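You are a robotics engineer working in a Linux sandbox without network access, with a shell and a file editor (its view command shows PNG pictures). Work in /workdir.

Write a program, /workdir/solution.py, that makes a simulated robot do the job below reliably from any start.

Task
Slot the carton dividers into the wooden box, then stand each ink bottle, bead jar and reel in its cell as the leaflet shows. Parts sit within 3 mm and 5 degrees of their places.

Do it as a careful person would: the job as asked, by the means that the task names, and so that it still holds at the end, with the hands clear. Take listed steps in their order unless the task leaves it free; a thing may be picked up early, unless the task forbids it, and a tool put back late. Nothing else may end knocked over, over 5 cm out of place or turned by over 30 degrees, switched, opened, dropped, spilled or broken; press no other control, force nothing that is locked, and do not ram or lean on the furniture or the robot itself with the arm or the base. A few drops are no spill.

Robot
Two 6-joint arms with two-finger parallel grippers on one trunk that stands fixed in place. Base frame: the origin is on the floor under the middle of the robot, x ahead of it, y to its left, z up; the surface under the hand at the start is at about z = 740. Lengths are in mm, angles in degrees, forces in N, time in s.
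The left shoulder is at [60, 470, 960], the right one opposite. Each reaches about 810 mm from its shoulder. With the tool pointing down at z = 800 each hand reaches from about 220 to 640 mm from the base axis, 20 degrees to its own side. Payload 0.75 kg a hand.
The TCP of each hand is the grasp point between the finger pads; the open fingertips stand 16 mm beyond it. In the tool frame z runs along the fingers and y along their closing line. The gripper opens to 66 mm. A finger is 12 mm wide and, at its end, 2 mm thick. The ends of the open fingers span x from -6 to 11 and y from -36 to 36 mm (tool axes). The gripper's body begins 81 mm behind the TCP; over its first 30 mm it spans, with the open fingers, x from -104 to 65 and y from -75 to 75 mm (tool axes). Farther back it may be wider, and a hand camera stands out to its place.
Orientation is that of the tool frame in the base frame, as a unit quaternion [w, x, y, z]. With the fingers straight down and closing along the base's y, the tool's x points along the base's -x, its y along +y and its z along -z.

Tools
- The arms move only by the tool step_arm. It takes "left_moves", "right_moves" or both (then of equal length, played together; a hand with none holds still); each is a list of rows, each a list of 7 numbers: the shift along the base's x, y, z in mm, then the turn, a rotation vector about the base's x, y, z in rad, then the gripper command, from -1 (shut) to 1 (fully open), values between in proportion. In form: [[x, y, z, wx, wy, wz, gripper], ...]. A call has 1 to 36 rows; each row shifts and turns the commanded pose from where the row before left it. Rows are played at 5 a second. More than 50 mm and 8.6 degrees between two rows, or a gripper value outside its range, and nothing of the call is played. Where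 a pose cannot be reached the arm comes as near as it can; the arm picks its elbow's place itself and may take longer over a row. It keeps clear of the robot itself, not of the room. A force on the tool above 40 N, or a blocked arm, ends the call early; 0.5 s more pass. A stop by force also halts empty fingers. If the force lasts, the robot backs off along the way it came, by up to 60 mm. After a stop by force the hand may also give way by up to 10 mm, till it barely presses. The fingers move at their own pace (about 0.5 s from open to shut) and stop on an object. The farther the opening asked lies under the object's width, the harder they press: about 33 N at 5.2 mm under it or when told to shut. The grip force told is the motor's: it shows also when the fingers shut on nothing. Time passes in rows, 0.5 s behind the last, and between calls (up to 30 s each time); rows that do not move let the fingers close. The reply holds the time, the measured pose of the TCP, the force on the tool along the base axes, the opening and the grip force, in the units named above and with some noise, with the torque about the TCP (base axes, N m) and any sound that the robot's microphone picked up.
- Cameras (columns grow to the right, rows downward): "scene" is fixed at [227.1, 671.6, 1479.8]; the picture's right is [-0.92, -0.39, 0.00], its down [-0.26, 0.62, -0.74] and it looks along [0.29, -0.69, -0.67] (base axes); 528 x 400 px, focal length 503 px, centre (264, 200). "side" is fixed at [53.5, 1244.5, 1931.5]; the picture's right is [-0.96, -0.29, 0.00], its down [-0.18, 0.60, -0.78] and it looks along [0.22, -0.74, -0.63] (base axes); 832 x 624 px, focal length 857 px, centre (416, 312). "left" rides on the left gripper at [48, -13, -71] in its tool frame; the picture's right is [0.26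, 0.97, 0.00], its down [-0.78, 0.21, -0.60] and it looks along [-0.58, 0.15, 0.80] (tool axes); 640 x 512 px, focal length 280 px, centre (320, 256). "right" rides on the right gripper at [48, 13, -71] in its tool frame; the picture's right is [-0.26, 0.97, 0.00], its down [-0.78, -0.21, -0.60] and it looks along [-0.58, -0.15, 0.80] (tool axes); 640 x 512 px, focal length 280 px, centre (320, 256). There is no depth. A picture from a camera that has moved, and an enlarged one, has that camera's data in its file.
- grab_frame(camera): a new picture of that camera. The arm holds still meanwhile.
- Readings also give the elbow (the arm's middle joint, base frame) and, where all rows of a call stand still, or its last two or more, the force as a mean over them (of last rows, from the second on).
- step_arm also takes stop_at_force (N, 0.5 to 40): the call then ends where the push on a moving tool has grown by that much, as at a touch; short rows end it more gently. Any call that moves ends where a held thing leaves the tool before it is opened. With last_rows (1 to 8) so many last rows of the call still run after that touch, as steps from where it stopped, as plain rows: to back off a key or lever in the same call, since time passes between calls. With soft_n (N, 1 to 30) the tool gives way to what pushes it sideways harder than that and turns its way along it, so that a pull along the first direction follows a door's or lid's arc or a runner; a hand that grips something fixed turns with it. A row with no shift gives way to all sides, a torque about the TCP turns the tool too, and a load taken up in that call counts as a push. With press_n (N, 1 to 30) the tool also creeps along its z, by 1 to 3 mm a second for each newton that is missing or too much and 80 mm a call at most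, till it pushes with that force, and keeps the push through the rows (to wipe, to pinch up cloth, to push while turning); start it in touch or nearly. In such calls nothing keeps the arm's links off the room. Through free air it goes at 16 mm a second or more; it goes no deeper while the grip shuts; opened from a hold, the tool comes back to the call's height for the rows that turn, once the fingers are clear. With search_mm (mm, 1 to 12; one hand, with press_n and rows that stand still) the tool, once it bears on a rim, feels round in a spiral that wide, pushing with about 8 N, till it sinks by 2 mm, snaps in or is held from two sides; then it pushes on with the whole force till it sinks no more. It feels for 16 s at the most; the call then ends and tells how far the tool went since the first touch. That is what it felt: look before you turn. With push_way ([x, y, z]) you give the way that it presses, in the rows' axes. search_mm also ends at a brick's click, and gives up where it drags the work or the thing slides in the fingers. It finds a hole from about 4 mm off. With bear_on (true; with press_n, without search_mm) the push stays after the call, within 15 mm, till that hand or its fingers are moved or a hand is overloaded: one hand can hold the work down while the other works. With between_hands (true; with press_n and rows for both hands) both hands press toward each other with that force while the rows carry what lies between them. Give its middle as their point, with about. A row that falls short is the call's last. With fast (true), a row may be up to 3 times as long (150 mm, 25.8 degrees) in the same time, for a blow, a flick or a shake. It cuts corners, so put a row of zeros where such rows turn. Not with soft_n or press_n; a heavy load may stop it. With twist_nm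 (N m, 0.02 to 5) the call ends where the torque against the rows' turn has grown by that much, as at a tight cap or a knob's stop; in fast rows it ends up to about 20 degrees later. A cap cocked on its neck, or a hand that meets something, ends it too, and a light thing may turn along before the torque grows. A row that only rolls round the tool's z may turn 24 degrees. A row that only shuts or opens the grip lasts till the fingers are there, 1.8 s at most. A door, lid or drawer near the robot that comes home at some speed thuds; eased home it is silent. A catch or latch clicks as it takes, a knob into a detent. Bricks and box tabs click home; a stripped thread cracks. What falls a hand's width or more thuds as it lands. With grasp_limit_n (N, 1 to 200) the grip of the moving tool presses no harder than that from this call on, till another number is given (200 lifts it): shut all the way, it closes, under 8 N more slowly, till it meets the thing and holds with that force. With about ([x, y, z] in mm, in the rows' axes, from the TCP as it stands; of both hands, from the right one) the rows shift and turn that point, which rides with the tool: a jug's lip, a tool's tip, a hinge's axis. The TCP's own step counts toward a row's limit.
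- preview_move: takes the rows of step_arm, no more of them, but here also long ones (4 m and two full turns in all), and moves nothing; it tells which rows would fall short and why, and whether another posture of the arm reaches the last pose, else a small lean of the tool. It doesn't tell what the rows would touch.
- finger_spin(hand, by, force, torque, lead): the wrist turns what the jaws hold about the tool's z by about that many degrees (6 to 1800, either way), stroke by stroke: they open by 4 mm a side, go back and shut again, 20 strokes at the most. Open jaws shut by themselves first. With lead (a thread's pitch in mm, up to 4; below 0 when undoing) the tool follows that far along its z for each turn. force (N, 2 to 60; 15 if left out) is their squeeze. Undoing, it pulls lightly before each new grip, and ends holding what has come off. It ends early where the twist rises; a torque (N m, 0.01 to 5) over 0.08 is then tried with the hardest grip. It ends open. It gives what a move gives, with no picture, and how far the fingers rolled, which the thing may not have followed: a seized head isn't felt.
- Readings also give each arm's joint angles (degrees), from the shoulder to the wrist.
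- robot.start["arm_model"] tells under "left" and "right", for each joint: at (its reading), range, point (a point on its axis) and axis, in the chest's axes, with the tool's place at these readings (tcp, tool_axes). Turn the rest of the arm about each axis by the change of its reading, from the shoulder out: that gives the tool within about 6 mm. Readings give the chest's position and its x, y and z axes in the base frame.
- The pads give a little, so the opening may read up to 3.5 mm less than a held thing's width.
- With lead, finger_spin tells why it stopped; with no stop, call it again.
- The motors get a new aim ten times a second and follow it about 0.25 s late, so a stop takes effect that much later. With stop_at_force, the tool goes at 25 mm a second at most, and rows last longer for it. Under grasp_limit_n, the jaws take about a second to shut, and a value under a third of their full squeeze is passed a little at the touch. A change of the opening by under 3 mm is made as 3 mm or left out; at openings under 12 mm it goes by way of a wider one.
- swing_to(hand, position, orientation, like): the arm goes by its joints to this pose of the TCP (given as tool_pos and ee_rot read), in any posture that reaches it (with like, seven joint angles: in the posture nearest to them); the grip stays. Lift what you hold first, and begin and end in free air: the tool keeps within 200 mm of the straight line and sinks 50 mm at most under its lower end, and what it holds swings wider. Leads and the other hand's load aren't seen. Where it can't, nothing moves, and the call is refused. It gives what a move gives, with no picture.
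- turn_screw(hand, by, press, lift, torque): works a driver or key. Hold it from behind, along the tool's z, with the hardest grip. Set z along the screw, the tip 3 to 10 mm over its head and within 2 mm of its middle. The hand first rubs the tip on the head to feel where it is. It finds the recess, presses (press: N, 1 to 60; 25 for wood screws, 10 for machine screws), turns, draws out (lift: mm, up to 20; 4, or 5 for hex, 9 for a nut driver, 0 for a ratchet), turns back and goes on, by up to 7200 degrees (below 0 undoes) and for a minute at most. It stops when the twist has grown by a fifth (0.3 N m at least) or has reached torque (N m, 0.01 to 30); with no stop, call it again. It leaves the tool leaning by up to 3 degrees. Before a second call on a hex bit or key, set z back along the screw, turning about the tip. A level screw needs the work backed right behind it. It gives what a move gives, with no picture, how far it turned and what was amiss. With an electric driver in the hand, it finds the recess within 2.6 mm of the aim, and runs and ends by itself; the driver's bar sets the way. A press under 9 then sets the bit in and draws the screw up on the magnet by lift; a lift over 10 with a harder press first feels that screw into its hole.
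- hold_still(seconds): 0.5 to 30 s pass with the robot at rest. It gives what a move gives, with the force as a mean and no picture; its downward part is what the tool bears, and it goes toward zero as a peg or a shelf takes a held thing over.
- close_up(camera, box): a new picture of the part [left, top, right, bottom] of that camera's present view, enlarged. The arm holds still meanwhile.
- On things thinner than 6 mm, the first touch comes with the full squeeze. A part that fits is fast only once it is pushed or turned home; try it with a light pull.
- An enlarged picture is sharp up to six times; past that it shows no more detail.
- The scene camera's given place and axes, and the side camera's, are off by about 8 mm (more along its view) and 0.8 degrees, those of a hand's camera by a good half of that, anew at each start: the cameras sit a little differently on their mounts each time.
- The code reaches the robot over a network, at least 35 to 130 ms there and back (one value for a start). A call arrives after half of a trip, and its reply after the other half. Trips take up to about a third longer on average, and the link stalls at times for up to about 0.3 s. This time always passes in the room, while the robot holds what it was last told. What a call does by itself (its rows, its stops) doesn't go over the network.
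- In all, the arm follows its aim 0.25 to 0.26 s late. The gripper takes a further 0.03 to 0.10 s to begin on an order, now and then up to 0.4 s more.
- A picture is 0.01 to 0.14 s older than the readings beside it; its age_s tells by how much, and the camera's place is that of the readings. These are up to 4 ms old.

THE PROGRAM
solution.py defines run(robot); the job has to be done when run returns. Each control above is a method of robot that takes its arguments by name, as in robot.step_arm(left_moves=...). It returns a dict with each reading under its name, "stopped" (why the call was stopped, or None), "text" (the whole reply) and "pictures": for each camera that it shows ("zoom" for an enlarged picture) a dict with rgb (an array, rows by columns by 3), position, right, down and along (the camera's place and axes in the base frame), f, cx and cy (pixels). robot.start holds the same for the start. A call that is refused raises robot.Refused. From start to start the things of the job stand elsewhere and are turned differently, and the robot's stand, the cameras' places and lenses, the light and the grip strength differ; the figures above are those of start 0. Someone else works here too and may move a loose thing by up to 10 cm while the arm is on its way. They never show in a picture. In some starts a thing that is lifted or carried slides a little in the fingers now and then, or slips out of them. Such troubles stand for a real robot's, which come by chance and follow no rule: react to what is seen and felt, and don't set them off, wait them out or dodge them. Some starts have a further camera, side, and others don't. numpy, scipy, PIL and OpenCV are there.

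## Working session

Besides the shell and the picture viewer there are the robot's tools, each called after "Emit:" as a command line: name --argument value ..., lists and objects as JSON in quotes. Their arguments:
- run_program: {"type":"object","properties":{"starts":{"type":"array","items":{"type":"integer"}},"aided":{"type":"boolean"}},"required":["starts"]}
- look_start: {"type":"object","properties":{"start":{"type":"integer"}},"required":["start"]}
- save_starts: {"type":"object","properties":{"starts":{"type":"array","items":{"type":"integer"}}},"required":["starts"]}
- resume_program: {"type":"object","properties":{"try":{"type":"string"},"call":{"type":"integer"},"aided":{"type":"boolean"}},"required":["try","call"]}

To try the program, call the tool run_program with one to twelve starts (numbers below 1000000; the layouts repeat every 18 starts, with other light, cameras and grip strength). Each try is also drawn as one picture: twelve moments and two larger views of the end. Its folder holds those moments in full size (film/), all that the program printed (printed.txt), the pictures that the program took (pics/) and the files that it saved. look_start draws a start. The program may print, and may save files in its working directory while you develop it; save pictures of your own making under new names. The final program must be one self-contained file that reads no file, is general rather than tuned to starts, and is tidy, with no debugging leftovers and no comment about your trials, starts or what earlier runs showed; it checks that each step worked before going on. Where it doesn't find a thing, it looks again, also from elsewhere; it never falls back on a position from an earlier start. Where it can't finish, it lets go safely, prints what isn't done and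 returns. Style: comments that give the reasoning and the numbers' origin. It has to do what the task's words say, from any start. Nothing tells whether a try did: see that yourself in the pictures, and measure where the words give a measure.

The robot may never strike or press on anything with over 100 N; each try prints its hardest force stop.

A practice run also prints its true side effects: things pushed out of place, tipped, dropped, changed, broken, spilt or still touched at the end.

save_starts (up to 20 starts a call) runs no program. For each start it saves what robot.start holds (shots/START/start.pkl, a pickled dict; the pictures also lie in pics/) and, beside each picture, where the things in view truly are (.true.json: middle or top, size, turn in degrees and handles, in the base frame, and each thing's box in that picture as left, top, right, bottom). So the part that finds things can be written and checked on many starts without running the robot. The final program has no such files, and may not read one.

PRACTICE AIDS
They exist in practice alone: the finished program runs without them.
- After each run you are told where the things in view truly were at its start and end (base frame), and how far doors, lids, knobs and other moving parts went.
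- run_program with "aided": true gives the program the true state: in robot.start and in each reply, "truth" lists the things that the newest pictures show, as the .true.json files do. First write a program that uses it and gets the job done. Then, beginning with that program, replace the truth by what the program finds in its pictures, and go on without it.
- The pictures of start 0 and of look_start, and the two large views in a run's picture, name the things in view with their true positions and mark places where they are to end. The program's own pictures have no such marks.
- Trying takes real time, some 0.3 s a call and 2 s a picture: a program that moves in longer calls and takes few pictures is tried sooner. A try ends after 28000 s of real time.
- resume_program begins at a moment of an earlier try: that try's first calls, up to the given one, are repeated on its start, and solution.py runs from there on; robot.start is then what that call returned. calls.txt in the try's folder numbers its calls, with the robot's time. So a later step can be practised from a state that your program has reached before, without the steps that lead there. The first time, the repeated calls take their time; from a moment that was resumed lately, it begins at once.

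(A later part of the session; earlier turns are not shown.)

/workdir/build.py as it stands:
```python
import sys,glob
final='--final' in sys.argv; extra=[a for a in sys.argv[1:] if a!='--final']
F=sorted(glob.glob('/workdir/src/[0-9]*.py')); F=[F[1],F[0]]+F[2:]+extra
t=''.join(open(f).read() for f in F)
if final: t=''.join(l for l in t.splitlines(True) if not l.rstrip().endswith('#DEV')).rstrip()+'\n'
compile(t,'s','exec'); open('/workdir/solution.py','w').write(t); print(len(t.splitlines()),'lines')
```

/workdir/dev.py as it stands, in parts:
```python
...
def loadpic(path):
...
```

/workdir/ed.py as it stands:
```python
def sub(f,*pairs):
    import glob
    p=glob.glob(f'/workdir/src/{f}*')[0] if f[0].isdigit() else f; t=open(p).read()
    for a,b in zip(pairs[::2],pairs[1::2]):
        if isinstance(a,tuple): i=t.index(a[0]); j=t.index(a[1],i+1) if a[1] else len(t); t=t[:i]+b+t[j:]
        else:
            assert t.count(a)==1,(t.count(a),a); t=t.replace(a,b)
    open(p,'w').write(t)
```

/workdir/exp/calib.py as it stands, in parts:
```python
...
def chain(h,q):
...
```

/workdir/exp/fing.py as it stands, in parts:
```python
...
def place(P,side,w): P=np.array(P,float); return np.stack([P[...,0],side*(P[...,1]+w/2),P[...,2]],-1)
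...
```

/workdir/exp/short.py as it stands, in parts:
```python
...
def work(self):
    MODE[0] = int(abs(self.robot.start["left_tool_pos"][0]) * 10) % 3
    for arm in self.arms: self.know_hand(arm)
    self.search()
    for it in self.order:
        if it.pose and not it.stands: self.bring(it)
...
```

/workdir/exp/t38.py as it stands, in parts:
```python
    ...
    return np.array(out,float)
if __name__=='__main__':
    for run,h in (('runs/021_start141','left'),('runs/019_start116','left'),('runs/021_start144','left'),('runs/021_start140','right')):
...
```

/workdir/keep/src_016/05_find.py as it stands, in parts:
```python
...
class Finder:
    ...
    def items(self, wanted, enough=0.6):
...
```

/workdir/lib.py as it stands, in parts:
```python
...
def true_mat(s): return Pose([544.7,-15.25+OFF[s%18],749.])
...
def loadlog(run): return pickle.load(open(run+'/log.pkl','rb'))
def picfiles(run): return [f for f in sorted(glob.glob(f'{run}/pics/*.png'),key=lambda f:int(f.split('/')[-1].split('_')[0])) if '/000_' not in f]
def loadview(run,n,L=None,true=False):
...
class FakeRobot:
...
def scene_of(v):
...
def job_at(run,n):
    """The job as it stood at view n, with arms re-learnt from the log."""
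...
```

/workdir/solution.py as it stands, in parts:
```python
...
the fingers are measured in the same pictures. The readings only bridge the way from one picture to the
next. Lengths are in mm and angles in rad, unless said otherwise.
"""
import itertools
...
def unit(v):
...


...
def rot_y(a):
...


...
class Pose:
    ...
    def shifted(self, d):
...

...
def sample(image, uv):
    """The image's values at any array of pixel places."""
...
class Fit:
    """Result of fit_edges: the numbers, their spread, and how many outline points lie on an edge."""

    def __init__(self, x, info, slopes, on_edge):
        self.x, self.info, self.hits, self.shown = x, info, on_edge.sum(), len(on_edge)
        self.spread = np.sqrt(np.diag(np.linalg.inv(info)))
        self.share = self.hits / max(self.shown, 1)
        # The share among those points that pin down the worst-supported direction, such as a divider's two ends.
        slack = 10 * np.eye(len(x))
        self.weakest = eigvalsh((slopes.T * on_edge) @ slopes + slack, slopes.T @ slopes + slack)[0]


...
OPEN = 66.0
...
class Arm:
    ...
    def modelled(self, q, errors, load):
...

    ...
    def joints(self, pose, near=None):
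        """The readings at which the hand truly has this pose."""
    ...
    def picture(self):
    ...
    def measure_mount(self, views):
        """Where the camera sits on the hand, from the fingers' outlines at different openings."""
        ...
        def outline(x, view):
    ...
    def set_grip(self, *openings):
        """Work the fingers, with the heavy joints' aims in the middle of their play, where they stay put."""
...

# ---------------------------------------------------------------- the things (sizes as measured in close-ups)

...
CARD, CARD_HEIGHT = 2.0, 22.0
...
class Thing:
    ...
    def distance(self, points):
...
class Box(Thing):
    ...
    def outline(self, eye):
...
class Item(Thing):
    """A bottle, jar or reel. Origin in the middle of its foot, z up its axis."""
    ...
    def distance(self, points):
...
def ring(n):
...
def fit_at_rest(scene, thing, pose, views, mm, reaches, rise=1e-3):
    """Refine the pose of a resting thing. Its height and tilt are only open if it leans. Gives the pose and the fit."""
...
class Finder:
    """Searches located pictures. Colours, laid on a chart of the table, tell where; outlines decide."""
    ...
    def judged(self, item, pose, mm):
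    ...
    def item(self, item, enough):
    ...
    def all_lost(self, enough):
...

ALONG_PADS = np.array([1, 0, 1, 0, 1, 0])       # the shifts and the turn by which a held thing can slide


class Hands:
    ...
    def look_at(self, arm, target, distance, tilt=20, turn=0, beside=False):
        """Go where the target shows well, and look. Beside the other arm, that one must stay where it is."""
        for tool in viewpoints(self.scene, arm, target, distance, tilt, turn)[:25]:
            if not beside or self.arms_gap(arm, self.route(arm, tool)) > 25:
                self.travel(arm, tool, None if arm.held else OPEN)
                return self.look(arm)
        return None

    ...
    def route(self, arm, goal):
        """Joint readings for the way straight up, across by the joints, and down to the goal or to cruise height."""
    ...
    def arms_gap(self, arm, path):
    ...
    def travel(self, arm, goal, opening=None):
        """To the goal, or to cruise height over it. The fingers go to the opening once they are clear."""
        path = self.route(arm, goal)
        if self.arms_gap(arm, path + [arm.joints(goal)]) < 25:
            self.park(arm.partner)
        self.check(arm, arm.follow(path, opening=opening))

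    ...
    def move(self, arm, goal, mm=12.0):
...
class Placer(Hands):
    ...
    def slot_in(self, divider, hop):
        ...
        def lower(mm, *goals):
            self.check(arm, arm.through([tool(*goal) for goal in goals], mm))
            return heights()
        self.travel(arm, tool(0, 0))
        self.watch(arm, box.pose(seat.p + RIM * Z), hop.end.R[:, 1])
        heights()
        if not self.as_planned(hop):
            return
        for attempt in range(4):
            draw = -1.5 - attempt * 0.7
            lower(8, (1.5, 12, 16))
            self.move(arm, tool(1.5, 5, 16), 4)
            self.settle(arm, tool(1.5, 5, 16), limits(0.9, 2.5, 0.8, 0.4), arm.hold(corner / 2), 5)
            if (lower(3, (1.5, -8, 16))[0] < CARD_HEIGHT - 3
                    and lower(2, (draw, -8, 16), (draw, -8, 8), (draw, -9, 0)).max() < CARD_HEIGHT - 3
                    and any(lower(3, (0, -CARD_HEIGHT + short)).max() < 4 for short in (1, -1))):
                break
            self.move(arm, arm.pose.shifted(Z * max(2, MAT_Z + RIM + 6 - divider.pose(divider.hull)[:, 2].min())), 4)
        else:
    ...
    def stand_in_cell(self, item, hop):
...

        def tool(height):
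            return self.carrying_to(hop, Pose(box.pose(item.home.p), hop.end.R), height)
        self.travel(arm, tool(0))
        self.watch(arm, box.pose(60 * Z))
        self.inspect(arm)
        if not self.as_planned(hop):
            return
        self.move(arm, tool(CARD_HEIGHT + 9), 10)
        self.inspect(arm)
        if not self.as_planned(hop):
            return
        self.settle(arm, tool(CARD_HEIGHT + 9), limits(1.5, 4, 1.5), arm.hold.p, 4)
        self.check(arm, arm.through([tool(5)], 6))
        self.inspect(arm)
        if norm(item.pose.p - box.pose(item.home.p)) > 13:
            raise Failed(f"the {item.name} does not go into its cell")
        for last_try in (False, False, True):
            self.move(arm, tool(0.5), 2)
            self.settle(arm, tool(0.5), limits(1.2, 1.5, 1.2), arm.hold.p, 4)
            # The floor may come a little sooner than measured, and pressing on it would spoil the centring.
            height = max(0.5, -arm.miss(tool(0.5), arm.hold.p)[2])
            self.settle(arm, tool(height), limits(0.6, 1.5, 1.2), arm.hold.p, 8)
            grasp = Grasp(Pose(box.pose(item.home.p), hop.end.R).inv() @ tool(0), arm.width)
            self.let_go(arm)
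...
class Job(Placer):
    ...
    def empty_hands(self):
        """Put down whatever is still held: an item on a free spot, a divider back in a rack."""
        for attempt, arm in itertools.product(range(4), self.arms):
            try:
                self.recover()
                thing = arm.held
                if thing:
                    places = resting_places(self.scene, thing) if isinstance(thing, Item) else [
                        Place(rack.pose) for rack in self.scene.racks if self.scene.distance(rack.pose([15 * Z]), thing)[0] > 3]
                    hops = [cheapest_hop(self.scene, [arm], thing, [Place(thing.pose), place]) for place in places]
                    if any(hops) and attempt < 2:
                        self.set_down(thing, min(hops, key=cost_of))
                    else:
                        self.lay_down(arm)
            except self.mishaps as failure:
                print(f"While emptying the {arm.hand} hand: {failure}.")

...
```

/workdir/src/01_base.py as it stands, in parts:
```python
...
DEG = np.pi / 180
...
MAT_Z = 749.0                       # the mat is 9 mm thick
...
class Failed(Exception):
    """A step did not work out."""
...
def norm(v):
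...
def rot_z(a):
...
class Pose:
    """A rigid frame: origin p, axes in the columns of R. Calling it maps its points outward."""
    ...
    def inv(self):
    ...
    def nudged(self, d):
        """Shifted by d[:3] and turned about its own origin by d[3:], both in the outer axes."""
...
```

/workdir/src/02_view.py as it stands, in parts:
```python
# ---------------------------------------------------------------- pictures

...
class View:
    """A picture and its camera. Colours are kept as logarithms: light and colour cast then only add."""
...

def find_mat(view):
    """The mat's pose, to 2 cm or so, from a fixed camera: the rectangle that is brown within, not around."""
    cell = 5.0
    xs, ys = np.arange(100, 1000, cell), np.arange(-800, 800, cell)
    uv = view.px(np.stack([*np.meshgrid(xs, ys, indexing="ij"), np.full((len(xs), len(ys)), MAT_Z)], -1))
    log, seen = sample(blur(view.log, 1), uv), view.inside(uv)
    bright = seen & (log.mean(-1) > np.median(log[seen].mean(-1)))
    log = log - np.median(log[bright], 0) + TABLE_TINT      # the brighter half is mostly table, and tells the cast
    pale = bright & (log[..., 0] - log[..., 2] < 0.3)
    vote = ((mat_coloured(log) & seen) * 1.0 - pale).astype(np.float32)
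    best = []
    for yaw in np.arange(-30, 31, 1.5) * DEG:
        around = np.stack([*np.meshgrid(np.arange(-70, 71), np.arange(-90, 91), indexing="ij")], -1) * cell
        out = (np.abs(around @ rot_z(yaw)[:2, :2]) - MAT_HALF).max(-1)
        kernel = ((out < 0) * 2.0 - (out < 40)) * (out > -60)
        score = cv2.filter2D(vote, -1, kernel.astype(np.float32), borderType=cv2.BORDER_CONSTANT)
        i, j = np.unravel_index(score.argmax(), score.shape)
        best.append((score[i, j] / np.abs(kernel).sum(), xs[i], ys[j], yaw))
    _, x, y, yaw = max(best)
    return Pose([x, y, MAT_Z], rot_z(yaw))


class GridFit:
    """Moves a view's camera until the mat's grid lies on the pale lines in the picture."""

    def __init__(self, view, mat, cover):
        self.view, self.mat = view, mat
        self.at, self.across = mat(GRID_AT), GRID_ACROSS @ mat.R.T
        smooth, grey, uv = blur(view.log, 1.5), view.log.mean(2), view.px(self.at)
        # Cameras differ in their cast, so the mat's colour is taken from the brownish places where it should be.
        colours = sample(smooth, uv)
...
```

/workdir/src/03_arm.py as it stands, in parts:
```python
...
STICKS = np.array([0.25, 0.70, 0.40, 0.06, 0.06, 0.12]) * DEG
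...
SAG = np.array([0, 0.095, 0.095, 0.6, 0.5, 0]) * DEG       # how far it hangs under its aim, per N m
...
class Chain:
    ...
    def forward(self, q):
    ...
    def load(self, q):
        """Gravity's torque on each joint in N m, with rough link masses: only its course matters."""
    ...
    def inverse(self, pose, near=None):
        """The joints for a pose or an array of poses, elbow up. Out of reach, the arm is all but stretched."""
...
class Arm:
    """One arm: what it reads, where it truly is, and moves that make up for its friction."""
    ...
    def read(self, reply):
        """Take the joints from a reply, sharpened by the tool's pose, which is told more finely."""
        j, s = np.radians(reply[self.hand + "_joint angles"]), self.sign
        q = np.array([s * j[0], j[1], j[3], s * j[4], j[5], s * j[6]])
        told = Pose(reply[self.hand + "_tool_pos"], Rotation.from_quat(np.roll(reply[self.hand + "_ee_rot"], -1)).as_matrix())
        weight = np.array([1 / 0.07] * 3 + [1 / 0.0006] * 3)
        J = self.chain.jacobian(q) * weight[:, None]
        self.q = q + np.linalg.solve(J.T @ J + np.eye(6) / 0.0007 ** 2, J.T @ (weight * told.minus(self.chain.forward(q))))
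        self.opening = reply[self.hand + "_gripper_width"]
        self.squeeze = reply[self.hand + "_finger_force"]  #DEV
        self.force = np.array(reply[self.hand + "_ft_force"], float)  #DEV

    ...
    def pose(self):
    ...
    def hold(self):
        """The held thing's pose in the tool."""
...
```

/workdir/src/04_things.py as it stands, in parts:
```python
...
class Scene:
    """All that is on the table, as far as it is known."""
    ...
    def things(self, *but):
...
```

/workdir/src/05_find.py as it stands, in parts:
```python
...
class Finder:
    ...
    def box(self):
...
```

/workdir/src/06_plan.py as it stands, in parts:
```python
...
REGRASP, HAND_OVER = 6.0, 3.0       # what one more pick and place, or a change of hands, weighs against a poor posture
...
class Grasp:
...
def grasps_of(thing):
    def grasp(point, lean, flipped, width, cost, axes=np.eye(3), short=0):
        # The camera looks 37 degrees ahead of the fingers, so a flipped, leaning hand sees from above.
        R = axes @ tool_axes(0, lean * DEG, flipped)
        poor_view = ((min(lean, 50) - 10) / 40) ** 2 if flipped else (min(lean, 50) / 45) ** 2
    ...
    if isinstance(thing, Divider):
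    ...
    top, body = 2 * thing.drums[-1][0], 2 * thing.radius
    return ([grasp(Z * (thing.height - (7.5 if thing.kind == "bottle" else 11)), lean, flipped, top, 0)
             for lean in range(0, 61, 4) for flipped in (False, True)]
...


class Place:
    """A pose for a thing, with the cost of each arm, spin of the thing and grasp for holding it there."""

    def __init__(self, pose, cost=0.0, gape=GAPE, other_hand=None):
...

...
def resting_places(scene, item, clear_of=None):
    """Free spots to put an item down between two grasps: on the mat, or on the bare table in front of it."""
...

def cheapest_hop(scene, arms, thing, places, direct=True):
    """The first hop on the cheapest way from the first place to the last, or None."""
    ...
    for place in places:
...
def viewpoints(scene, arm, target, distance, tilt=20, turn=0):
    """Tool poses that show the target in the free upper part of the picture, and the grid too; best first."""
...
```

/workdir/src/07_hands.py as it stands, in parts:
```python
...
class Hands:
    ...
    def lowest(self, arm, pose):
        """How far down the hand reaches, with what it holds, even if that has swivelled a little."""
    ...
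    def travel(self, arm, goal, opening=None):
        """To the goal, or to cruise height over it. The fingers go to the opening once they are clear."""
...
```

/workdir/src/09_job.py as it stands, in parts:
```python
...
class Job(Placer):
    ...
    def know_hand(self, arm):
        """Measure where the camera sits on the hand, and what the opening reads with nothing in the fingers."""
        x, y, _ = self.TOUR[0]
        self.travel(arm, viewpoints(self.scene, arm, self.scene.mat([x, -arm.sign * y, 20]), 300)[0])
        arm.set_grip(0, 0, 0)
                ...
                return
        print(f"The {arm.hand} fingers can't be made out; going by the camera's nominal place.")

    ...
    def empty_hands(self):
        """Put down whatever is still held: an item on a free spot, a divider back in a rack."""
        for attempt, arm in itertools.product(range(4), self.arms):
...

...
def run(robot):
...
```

```bash
cd /workdir && cat > exp/fuzz.py <<'E'
from lib import *
import lib,traceback,time,io,contextlib
class Refused(Exception): pass
class Sim:
    Refused=Refused
    def __init__(s,start,mode,seed,files,p=0):
        s.start=start; s.mode=mode; s.rng=np.random.default_rng(seed); s.files=files; s.p=p; s.t=0; s.n=0
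        s.A={h:Arm(s,h) for h in('left','right')}; s.q={h:a.q for h,a in s.A.items()}; s.o=dict(left=66.,right=66.); s.hold=dict(left=0,right=0)
    def reply(s,stopped=None):
        s.n+=1; r=dict(stopped=stopped,text='',t=s.t,pictures={})
        for h,a in s.A.items():
            q=s.q[h]; P=a.chain.forward(q); g=a.sign
            r.update({h+'_tool_pos':P.p,h+'_ee_rot':np.roll(Rotation.from_matrix(P.R).as_quat(),1),h+'_joint angles':np.degrees([g*q[0],q[1],0,q[2],g*q[3],q[4],g*q[5]]),h+'_gripper_width':s.o[h],h+'_finger_force':0,h+'_ft_force':[0,0,0]})
        return r
    def go(s,h,aim):
        s.aim=getattr(s,'aim',{}); s.aim[h]=aim; c=aim+SAG*s.A[h].chain.load(aim); s.q[h]=np.clip(s.q[h],c-STICKS,c+STICKS)
    def swing_to(s,hand,position,orientation,like):
        if s.rng.random()<s.p: raise Refused('no')
        j=np.radians(like); g=s.A[hand].sign; s.go(hand,np.array([g*j[0],j[1],j[3],g*j[4],j[5],g*j[6]])); return s.reply()
    def step_arm(s,**k):
        if s.rng.random()<s.p: raise Refused('no')
        (key,rows),=k.items(); h=key.split('_')[0]; ch=s.A[h].chain; aim=getattr(s,'aim',{}).get(h,s.q[h])
        assert 1<=len(rows)<=36
        for r in rows:
            if not np.isfinite(r).all() or norm(r[:3])>50 or norm(r[3:6])>8.6*DEG: print('BAD ROW',r,file=sys.stderr); raise Refused('row')
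        for r in rows:
            aim=ch.inverse(ch.forward(aim).nudged(np.array(r[:6])),aim); s.go(h,aim); s.t+=.2
            o=(r[6]+1)*33
            if o>s.hold[h]+1: s.hold[h]=0
            s.o[h]=max(o,s.hold[h])
            if s.rng.random()<s.p/8: return s.reply('force')
        return s.reply()
    def grab_frame(s,camera,box=None):
        a=s.A[camera]; C=a.chain.forward(s.q[camera])@a.mount
        rgb={'black':lambda:np.zeros((512,640,3),np.uint8),'noise':lambda:s.rng.integers(0,255,(512,640,3),np.uint8),'brown':lambda:np.uint8(s.rng.normal([145,110,85],4,(512,640,3))),'wrong':lambda:loadpic(s.files[s.rng.integers(len(s.files))])['rgb']}[s.mode]()
        p=dict(rgb=rgb,position=C.p,right=C.R[:,0],down=C.R[:,1],along=C.R[:,2],f=280,cx=320,cy=256)
        if box: k=640/(box[2]-box[0]); p.update(f=280*k,cx=(320-box[0])*k,cy=(256-box[1])*k)
        r=s.reply(); r['pictures']['zoom' if box else camera]=p; return r
    close_up=grab_frame
lib.note=lambda *a,**k:None; lib.noteview=lib.note; lib.say=lib.note; lib.dump=lib.note
def case(runname,n,mode,seed,p=0):
    sn=int(runname.split('start')[-1]); st=FakeRobot(sn).start; files=picfiles(runname); t0=time.time(); out=io.StringIO()
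    R=Sim(st,mode,seed,files,p)
    try:
        with contextlib.redirect_stdout(out):
            if n<=0:
                if n<0: st['pictures']['scene']['rgb']=cv2.resize(R.grab_frame('left')['pictures']['left']['rgb'],(528,400))
                run(R)
            else:
                J=job_at(runname,n); J.robot=R; J.mishaps=tuple(Refused if m is KeyError else m for m in J.mishaps); L=[l for l in loadlog(runname) if l['kind']=='view' and l['n']<=n]
                for a in J.arms:
                    l=[l for l in L if l['hand']==a.hand][-1]; a.robot=R; R.q[a.hand]=a.q=l['q']; R.o[a.hand]=a.opening=l['opening']
                    if l['held'] and l['n']==n:
                        a.held=min([t for t in J.scene.things() if t.name==l['held']],key=lambda t:norm(t.centre-a.pose.p)); a.gripped=a.pose.inv()@a.held.pose; a.width=R.hold[a.hand]=a.opening; a.grip=0
                J.know_hand=lambda a:None; held=[a.held.name for a in J.arms if a.held]; print('held',held)
                old=lib.Job; lib.Job=lambda *a:J
                try: run(R)
                finally: lib.Job=old
                print('still held',[a.held.name for a in J.arms if a.held],[round(J.lowest(a,a.pose)) for a in J.arms])
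    except Exception: traceback.print_exc()
    T=[l for l in out.getvalue().split('\n') if l.strip()]
    print('##',runname,n,mode,p,'calls',R.n,'t %.0f'%R.t,'cpu %.0f'%(time.time()-t0),len(T)); print('\n'.join('   '+l[:150] for l in (T if len(T)<9 else T[:4]+T[-4:])),flush=True)
if __name__=='__main__':
    for a in sys.argv[1:]:
        r,n,m,p=a.split(','); case('runs/'+r,int(n),m,1,float(p))
E
(timeout 560 ./py exp/fuzz.py 024_start184,-1,black,0 024_start184,-1,brown,0 024_start184,0,noise,0 024_start184,0,wrong,0 > /tmp/f1.txt 2>&1 &
timeout 560 ./py exp/fuzz.py 024_start184,21,black,0 024_start194,123,black,0 024_start209,206,wrong,0.02 > /tmp/f2.txt 2>&1; wait); cat /tmp/f1.txt /tmp/f2.txt
```

```text
## runs/024_start184 -1 black 0.0 calls 69 t 42 cpu 10 8
   The left fingers can't be made out; going by the camera's nominal place.
   The right fingers can't be made out; going by the camera's nominal place.
   The left hand can't make out the mat's grid.
   The right hand can't make out the mat's grid.
   The left hand can't make out the mat's grid.
   The right hand can't make out the mat's grid.
   Stopping: a long divider can't be slotted in.
   Not in place: long divider, long divider, short divider, short divider, short divider, yellow bottle, green bottle, red bottle, blue bottle, teal jar,
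Traceback (most recent call last):
  File "/workdir/exp/fuzz.py", line 48, in case
    run(R)
    ~~~^^^
  File "/workdir/src/09_job.py", line 206, in run
    job.work()
    ~~~~~~~~^^
  File "/workdir/src/09_job.py", line 184, in work
    self.know_hand(arm)
    ~~~~~~~~~~~~~~^^^^^
  File "/workdir/src/09_job.py", line 18, in know_hand
    self.travel(arm, viewpoints(self.scene, arm, self.scene.mat([x, -arm.sign * y, 20]), 300)[0])
                     ~~~~~~~~~~~~~~~~~~~~~~~~~~~~~~~~~~~~~~~~~~~~~~~~~~~~~~~~~~~~~~~~~~~~~~~~^^^
IndexError: list index out of range
## runs/024_start184 -1 brown 0.0 calls 16 t 10 cpu 4 1
   The left fingers can't be made out; going by the camera's nominal place.
## runs/024_start184 0 noise 0.0 calls 66 t 47 cpu 8 6
   The left hand can't make out the mat's grid.
   The right hand can't make out the mat's grid.
   The left hand can't make out the mat's grid.
   The right hand can't make out the mat's grid.
   Stopping: a long divider can't be slotted in.
   Not in place: long divider, long divider, short divider, short divider, short divider, yellow bottle, green bottle, red bottle, blue bottle, teal jar,
## runs/024_start184 0 wrong 0.0 calls 82 t 48 cpu 15 8
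   The left fingers can't be made out; going by the camera's nominal place.
   The right fingers can't be made out; going by the camera's nominal place.
   The left hand can't make out the mat's grid.
   The right hand can't make out the mat's grid.
   The left hand can't make out the mat's grid.
   The right hand can't make out the mat's grid.
   Stopping: a long divider can't be slotted in.
   Not in place: long divider, long divider, short divider, short divider, short divider, yellow bottle, green bottle, red bottle, blue bottle, teal jar,
## runs/024_start184 21 black 0.0 calls 140 t 116 cpu 13 6
   held ['long divider']
   While bringing the long divider: the box is not where it was.
   While emptying the left hand: the long divider is not where it was.
   Stopping: a long divider can't be slotted in.
   Not in place: long divider, long divider, short divider, short divider, short divider, yellow bottle, green bottle, red bottle, blue bottle, teal jar,
   still held [] [965, 965]
## runs/024_start194 123 black 0.0 calls 1072 t 968 cpu 139 13
   held ['red bottle']
   While bringing the long divider: the red bottle is not where it was.
   While bringing the blue bottle: the blue bottle is not where it was.
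   While bringing the teal jar: the teal jar is not where it was.
   While bringing the white reel: the white reel is not where it was.
   While bringing the black reel: the black reel is not where it was.
   Not in place: red bottle, blue bottle, teal jar, purple jar, pink jar, orange jar, brown reel, grey reel, white reel, black reel.
   still held [] [965, 965]
## runs/024_start209 206 wrong 0.02 calls 2161 t 1766 cpu 341 56
   held ['red bottle']
   While bringing the long divider: the red bottle is not where it was.
   While bringing the blue bottle: the blue bottle is not where it was.
   While bringing the blue bottle: no.
   While bringing the long divider: the left arm was stopped: force.
   While bringing the long divider: the right arm was stopped: force.
   Not in place: long divider, long divider, short divider, short divider, short divider, yellow bottle, green bottle, red bottle, blue bottle, teal jar,
   still held [] [964, 965]
```

```bash
cd /workdir && ./py - <<'E'
from lib import *
import lib,inspect
src=open('src/02_view.py').read(); f=src[src.index('def find_mat'):src.index('class GridFit')].replace('_, x, y, yaw = max(best)','return max(best)')
exec(f)
R={'scene':[],'side':[]}; seen=set()
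for d in sorted(glob.glob('runs/*')):
    s=int(d.split('start')[-1].split('_')[0])
    if s in seen: continue
    seen.add(s)
    for c in R:
        F=glob.glob(f'{d}/pics/000_{c}.png')
        if F:
            sc,x,y,yaw=find_mat(View(loadpic(F[0]))); R[c].append((sc,norm(np.array([x,y])-true_mat(s).p[:2]),abs(yaw/DEG),s))
for c in R:
    A=np.array(R[c]); print(c,len(A),np.percentile(A[:,:3],[0,5,50,95,100],axis=0).T); print(A[A[:,1]>40])
p=loadpic('runs/024_start184/pics/000_scene.png'); rng=np.random.default_rng(0)
for rgb in [np.zeros((400,528,3),np.uint8),rng.integers(0,255,(400,528,3),np.uint8),np.uint8(rng.normal([145,110,85],4,(400,528,3)))]+[cv2.resize(loadpic(f)['rgb'],(528,400)) for f in picfiles('runs/024_start184')[::25]]:
    print('%.2f'%find_mat(View(dict(p,rgb=rgb)))[0],end=' ')
E
```

```text
scene 106 [[ 0.49  0.62  0.71  0.79  0.84]
 [ 0.39  4.76 14.62 31.94 49.62]
 [ 0.    0.    0.    1.5   1.5 ]]
[[  0.82  49.62   0.   183.  ]]
side 106 [[ 0.52  0.58  0.68  0.8   0.85]
 [ 0.39  0.39 11.28 26.98 45.49]
 [ 0.    0.    0.    1.5   1.5 ]]
[[  0.73  45.49   0.   128.  ]]
0.00 0.03 0.04 0.11 0.13 0.08 0.15 0.10 0.16 0.12 0.16 0.07 0.37 0.24 
```

```bash
cd /workdir && python3 - <<'E'
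from ed import sub
sub('02','''def find_mat(view):
    """The mat's pose, to 2 cm or so, from a fixed camera: the rectangle that is brown within, not around."""
''','''def match_mat(view):
    """The rectangle of the mat's size that is most brown within and least so around: its score, x, y and yaw."""
''','''    _, x, y, yaw = max(best)
    return Pose([x, y, MAT_Z], rot_z(yaw))
''','''    return max(best)


def find_mat(robot):
    """The mat's pose from the fixed cameras, or None. Each sits off its given place, so that is good to 2 cm or so."""
    pictures = {name: picture for name, picture in robot.start["pictures"].items() if name in ("scene", "side")}
    for _ in range(3):
        matches = np.array([match_mat(View(picture)) for picture in pictures.values()])
        best = matches[:, 0].max()
        if best > 0.2:      # it scores 0.5 or more, even with the things and an arm over it
            _, x, y, yaw = matches[matches[:, 0] > 0.6 * best].mean(0)
            return Pose([x, y, MAT_Z], rot_z(yaw))
        pictures = {name: robot.grab_frame(camera=name)["pictures"][name] for name in pictures}
    return None
''')
sub('09','''        self.travel(arm, viewpoints(self.scene, arm, self.scene.mat([x, -arm.sign * y, 20]), 300)[0])
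''','''        over_mat = viewpoints(self.scene, arm, self.scene.mat([x, -arm.sign * y, 20]), 300)
        if not over_mat:
            raise Failed(f"the mat is out of the {arm.hand} arm's reach")
        self.travel(arm, over_mat[0])       # the dark fingers stand out against it
''','''    job = Job(robot, Scene(find_mat(View(robot.start["pictures"]["scene"]))))
''','''    mat = find_mat(robot)
    if not mat:
        print("The work mat is nowhere to be seen, so nothing is done.")
        return
    job = Job(robot, Scene(mat))
''')
E
timeout 300 ./py exp/fuzz.py 024_start184,-1,black,0 024_start184,-1,brown,0 024_start184,-1,wrong,0 024_start184,0,noise,0.05; ./py - <<'E'
from lib import *
print(np.array([norm(find_mat(FakeRobot(s)).p-true_mat(s).p) for s in range(18)]))
E
```

```text
## runs/024_start184 -1 black 0.0 calls 83 t 48 cpu 14 8
   The left fingers can't be made out; going by the camera's nominal place.
   The right fingers can't be made out; going by the camera's nominal place.
   The left hand can't make out the mat's grid.
   The right hand can't make out the mat's grid.
   The left hand can't make out the mat's grid.
   The right hand can't make out the mat's grid.
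   Stopping: a long divider can't be slotted in.
   Not in place: long divider, long divider, short divider, short divider, short divider, yellow bottle, green bottle, red bottle, blue bottle, teal jar,
## runs/024_start184 -1 brown 0.0 calls 83 t 48 cpu 24 8
   The left fingers can't be made out; going by the camera's nominal place.
   The right fingers can't be made out; going by the camera's nominal place.
   The left hand can't make out the mat's grid.
   The right hand can't make out the mat's grid.
   The left hand can't make out the mat's grid.
   The right hand can't make out the mat's grid.
   Stopping: a long divider can't be slotted in.
   Not in place: long divider, long divider, short divider, short divider, short divider, yellow bottle, green bottle, red bottle, blue bottle, teal jar,
## runs/024_start184 -1 wrong 0.0 calls 83 t 48 cpu 17 8
   The left fingers can't be made out; going by the camera's nominal place.
   The right fingers can't be made out; going by the camera's nominal place.
   The left hand can't make out the mat's grid.
   The right hand can't make out the mat's grid.
   The left hand can't make out the mat's grid.
   The right hand can't make out the mat's grid.
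   Stopping: a long divider can't be slotted in.
   Not in place: long divider, long divider, short divider, short divider, short divider, yellow bottle, green bottle, red bottle, blue bottle, teal jar,
## runs/024_start184 0 noise 0.05 calls 117 t 81 cpu 11 12
   The left hand can't make out the mat's grid.
   The right hand can't make out the mat's grid.
   While bringing the long divider: the left arm was stopped: force.
   While bringing the long divider: no.
   The left hand can't make out the mat's grid.
   The right hand can't make out the mat's grid.
   Stopping: a long divider can't be slotted in.
   Not in place: long divider, long divider, short divider, short divider, short divider, yellow bottle, green bottle, red bottle, blue bottle, teal jar,
[ 9.7   7.71 10.22  9.39  8.06  9.7  10.3   3.59  9.96  3.92 16.86  2.27  7.2   2.21  4.71  5.97  8.24 12.75]
```

```bash
cd /workdir && python3 - <<'E'
from ed import sub
s=open('src/09_job.py').read()
a=s.index('        x, y, _ = self.TOUR[0]\n'); b=s.index('        print(f"The {arm.hand} fingers can')
s=s[:a]+'''        x, y, _ = self.TOUR[0]      # the dark fingers stand out against the mat
        over_mat = viewpoints(self.scene, arm, self.scene.mat([x, -arm.sign * y, 20]), 300)
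        for tool, opening in zip(over_mat[::5], (24, 34, 16)):
            with suppress(*self.mishaps):
                self.travel(arm, tool)
                arm.set_grip(0, 0, 0)
                arm.empty, pictures = arm.opening, []
                say("empty", arm.empty, arm.squeeze)  #DEV
                for step in (opening, OPEN):
                    arm.set_grip(step)
                    pictures.append(arm.picture())
                if arm.measure_mount(pictures):
                    return
'''+s[b:]
open('src/09_job.py','w').write(s)
sub('01','''next. Lengths are in mm and angles in rad, unless said otherwise.
''','''next.

A part goes to its place in hops, each one pick and place. There are several where it has to change hands
or be stood up first. One hand carries while the other watches from the side. Every hop is planned anew
from what was last seen, which also takes care of parts that are moved or that slip. At the end all parts
are measured in the box, and any that is off is put right.

Lengths are in mm and angles in rad, unless said otherwise. Sizes and colours are measured in close-ups.
''')
sub('02','''    """Result of fit_edges: the numbers, their spread, and how many outline points lie on an edge."""
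''','''    """Result of fit_edges: the numbers, their spread, and how many outline points lie on an edge.

    In its right place, an outline mostly has a share of 0.7 or more on edges; by chance, 0.3 or so.
    """
''')
sub('04',' the things (sizes as measured in close-ups)',' the things')
sub('08','''        for attempt in range(4):
            draw = -1.5 - attempt * 0.7
''','''        # With the other end 16 mm higher, the first can dip 8 mm under the rim alone, where the wall guides it.
        for attempt in range(4):
            draw = -1.5 - attempt * 0.7     # the aim lies beyond the wall, as the soft arm trails it
''','''        self.move(arm, tool(CARD_HEIGHT + 9), 10)
''','''        # It stops just over the dividers to be centred, as a cell leaves only some 4 mm all round.
        self.move(arm, tool(CARD_HEIGHT + 9), 10)
''','''        if norm(item.pose.p - box.pose(item.home.p)) > 13:
''','''        if norm(item.pose.p - box.pose(item.home.p)) > 13:      # halfway to where it would sit on a divider
''')
sub('07','''        if self.arms_gap(arm, path + [arm.joints(goal)]) < 25:
''','''        if self.arms_gap(arm, path + [arm.joints(goal)]) < ARMS_APART:
''','self.route(arm, tool)) > 25:','self.route(arm, tool)) > ARMS_APART:',
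'''by which a held thing can slide
''','''by which a held thing can slide
ARMS_APART = 25.0                               # on its way, each arm may be a centimetre off its path
''')
E
python3 build.py --final; awk 'length>125 {print NR": "$0}' solution.py
```

```text
2270 lines
541:         told = Pose(reply[self.hand + "_tool_pos"], Rotation.from_quat(np.roll(reply[self.hand + "_ee_rot"], -1)).as_matrix())
582:         return self.chain.inverse(pose.shifted(self.chain.forward(q).p - self.modelled(q, self.errors, self.chain.load(q)).p))
657:                 total += np.minimum(np.abs(np.subtract(*sample(red, np.stack([uv + 3 * normal, uv - 3 * normal])))), 0.5).mean()
898:         self.hull = self.skin = np.concatenate([ring(12) * r + Z * z for r, low, high, _, _ in self.drums for z in (low, high)])
929:                 parts.append((graze * r + np.outer(heights, Z), np.outer(heights > 0, Z), (heights > 0) & (off_axis > 1.5 * r)))
1123:             gaps += (expected - np.median(sample(view.log, uv[use]).mean(1))) ** 2 * max(unit(view.pose.p - points[0])[2] - 0.2, 0)
1181:                 np.add.at(kernel, tuple(np.round(points @ rot_z(yaw).T / self.CELL + half).astype(int).T[:2]), weight / len(points))
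1247:         return max([(0, None)] + [self.judged(item, pose, mm) for score, pose in sorted(found, key=lambda f: -f[0])[:4] if score > 0.3],
1379:             + [grasp(Z * 26, lean, flipped, body, 1.5) for lean in [*range(36, 60, 4), *range(60, 141, 10)] for flipped in (False, True)]
1382:                for height, width, leans in ((thing.height - 8, top, range(70, 131, 10)), (10, body, range(60, 181, 10))) for lean in leans]
1384:             + [grasp(Z * height, lean, lean < 90, width, 2 * REGRASP, short=short) for slope in range(35, 48, 2) for short in (3, 7)
1742:             return fit_at_rest(self.scene, thing, thing.pose.shifted(shift), views, mm, (max(3, 1.5 * mm * scale), 4, 2, 2), rise)
2196:                         Place(rack.pose) for rack in self.scene.racks if self.scene.distance(rack.pose([15 * Z]), thing)[0] > 3]
```

```bash
cd /workdir && python3 - <<'E'
from ed import sub
sub('03','''        told = Pose(reply[self.hand + "_tool_pos"], Rotation.from_quat(np.roll(reply[self.hand + "_ee_rot"], -1)).as_matrix())
''','''        R = Rotation.from_quat(np.roll(reply[self.hand + "_ee_rot"], -1)).as_matrix()
        told = Pose(reply[self.hand + "_tool_pos"], R)
''','''        return self.chain.inverse(pose.shifted(self.chain.forward(q).p - self.modelled(q, self.errors, self.chain.load(q)).p))
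''','''        offset = self.chain.forward(q).p - self.modelled(q, self.errors, self.chain.load(q)).p
        return self.chain.inverse(pose.shifted(offset))
''','''                total += np.minimum(np.abs(np.subtract(*sample(red, np.stack([uv + 3 * normal, uv - 3 * normal])))), 0.5).mean()
''','''                step = sample(red, uv + 3 * normal) - sample(red, uv - 3 * normal)
                total += np.minimum(np.abs(step), 0.5).mean()
''')
sub('04','''        self.hull = self.skin = np.concatenate([ring(12) * r + Z * z for r, low, high, _, _ in self.drums for z in (low, high)])
''','''        self.hull = self.skin = np.concatenate([ring(12) * r + Z * z
                                                for r, low, high, _, _ in self.drums for z in (low, high)])
''','''                parts.append((graze * r + np.outer(heights, Z), np.outer(heights > 0, Z), (heights > 0) & (off_axis > 1.5 * r)))
''','''                parts.append((graze * r + np.outer(heights, Z), np.tile(Z, (len(heights), 1)),
                              np.full(len(heights), off_axis > 1.5 * r)))
''')
sub('05','''            gaps += (expected - np.median(sample(view.log, uv[use]).mean(1))) ** 2 * max(unit(view.pose.p - points[0])[2] - 0.2, 0)
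''','''            from_above = max(unit(view.pose.p - points[0])[2] - 0.2, 0)
            gaps += (expected - np.median(sample(view.log, uv[use]).mean(1))) ** 2 * from_above
''','''                np.add.at(kernel, tuple(np.round(points @ rot_z(yaw).T / self.CELL + half).astype(int).T[:2]), weight / len(points))
''','''                cells = np.round(points @ rot_z(yaw).T / self.CELL + half).astype(int)
                np.add.at(kernel, (cells[:, 0], cells[:, 1]), weight / len(points))
''','''        return max([(0, None)] + [self.judged(item, pose, mm) for score, pose in sorted(found, key=lambda f: -f[0])[:4] if score > 0.3],
                   key=lambda f: f[0])
''','''        best = [pose for score, pose in sorted(found, key=lambda f: -f[0])[:4] if score > 0.3]
        return max([(0, None)] + [self.judged(item, pose, mm) for pose in best], key=lambda f: f[0])
''')
s=open('src/06_plan.py').read()
a=s.index('    return ([grasp(Z * (thing.height - (7.5'); b=s.index('\n\nclass Place')
s=s[:a]+'''    # From above by the cap or the upper end, or from any side by the middle.
    grasps = [grasp(Z * (thing.height - (7.5 if thing.kind == "bottle" else 11)), lean, flipped, top, 0)
              for lean in range(0, 61, 4) for flipped in (False, True)]
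    grasps += [grasp(Z * (thing.height - 4), lean, False, top, 1) for lean in range(40, 65, 3)]
    grasps += [grasp(Z * 26, lean, flipped, body, 1.5)
               for lean in [*range(36, 60, 4), *range(60, 141, 10)] for flipped in (False, True)]
    # Of one that has fallen into a cell, only an end may stick out.
    ends = (thing.height - 8, top, range(70, 131, 10)), (10, body, range(60, 181, 10))
    grasps += [grasp(Z * height, lean, flipped, width, REGRASP)
               for flipped in (False, True) for height, width, leans in ends for lean in leans]
    # Of one that lies at arm's length, only the near end may be in reach of the fingertips.
    grasps += [grasp(Z * height, lean, lean < 90, width, 2 * REGRASP, short=short)
               for slope in range(35, 48, 2) for short in (3, 7)
               for height, width, lean in ((thing.height - 6, top, slope), (6, body, 180 - slope))]
    # One that lies crosswise there, or along a wall, can only be taken by its two ends.
    grasps += [grasp(thing.middle, lean, False, thing.height, REGRASP, rot_y(-np.pi / 2) @ rot_z(side * np.pi / 2), short)
               for short, leans in ((0, range(0, 55, 3)), (9, range(42, 55, 3))) for lean in leans for side in (-1, 1)]
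    return grasps
'''+s[b:]
open('src/06_plan.py','w').write(s)
sub('07','''            return fit_at_rest(self.scene, thing, thing.pose.shifted(shift), views, mm, (max(3, 1.5 * mm * scale), 4, 2, 2), rise)
''','''            reaches = max(3, 1.5 * mm * scale), 4, 2, 2
            return fit_at_rest(self.scene, thing, thing.pose.shifted(shift), views, mm, reaches, rise)
''')
sub('09','''                    places = resting_places(self.scene, thing) if isinstance(thing, Item) else [
                        Place(rack.pose) for rack in self.scene.racks if self.scene.distance(rack.pose([15 * Z]), thing)[0] > 3]
                    hops = [cheapest_hop(self.scene, [arm], thing, [Place(thing.pose), place]) for place in places]
''','''                    places = (resting_places if isinstance(thing, Item) else free_racks)(self.scene, thing)
                    hops = [cheapest_hop(self.scene, [arm], thing, [Place(thing.pose), place]) for place in places]
''')
sub('06','''def cheapest_hop(''','''def free_racks(scene, divider):
    return [Place(rack.pose) for rack in scene.racks if scene.distance(rack.pose([15 * Z]), divider)[0] > 3]


def cheapest_hop(''')
E
./py - <<'E'
from lib import *
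import lib
old={}
for f in sorted(glob.glob('keep/src_024/[0-9]*.py')): exec(open(f).read(),old)
for k in ('bottle','jar','reel'):
    a,b=grasps_of(Item('red',k)),old['grasps_of'](old['Item']('red',k))
    print(len(a),len(b),max(np.abs(x.tool.p-y.tool.p).max()+np.abs(x.tool.R-y.tool.R).max()+abs(x.cost-y.cost)+abs(x.width-y.width) for x,y in zip(a,b)))
    for eye in ([100.,20,80],[5.,3,200]):
        print([np.array_equal(x,y) for x,y in zip(Item('red',k).outline(np.array(eye)),old['Item']('red',k).outline(np.array(eye)))])
run='runs/024_start201'; L=loadlog(run); V=[loadview(run,n,L) for n in range(5,17)]; V=[v for v in V if v.located]; S=Scene(V[0].mat); Finder(S,V).all_lost(.62)
S0=scene_of(loadview(run,17,L)); print([round(norm(a.centre-b.centre),1) for a,b in zip(S.things(),S0.things())])
E
timeout 300 ./py exp/fuzz.py 024_start184,21,black,0 024_start184,0,noise,0.1 | cut -c1-120; python3 build.py --final; rm -rf keep/src_026; cp -r src keep/src_026; cp solution.py keep/final_026.py
```

```text
187 187 0.0
[True, True, True]
[True, True, True]
187 187 0.0
[True, True, True]
[True, True, True]
187 187 0.0
[True, True, True]
[True, True, True]
[np.float64(0.0), np.float64(0.0), np.float64(0.0), np.float64(0.0), np.float64(0.0), np.float64(0.0), np.float64(0.0), np.float64(0.0), np.float64(0.0), np.float64(0.0), np.float64(0.0), np.float64(0.0), np.float64(0.0), np.float64(0.0), np.float64(0.0), np.float64(0.0), np.float64(0.0), np.float64(0.0)]
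## runs/024_start184 21 black 0.0 calls 140 t 116 cpu 15 6
   held ['long divider']
   While bringing the long divider: the box is not where it was.
   While emptying the left hand: the long divider is not where it was.
   Stopping: a long divider can't be slotted in.
   Not in place: long divider, long divider, short divider, short divider, short divider, yellow bottle, green bottle, r
   still held [] [965, 965]
## runs/024_start184 0 noise 0.1 calls 585 t 376 cpu 75 81
   While bringing the long divider: no.
   While bringing the long divider: the left arm was stopped: force.
   The left hand can't make out the mat's grid.
   While bringing the long divider: the right arm was stopped: force.
   While bringing the long divider: no.
   While bringing the long divider: no.
   Stopping: a long divider can't be slotted in.
   Not in place: long divider, long divider, short divider, short divider, short divider, yellow bottle, green bottle, r
2286 lines
```

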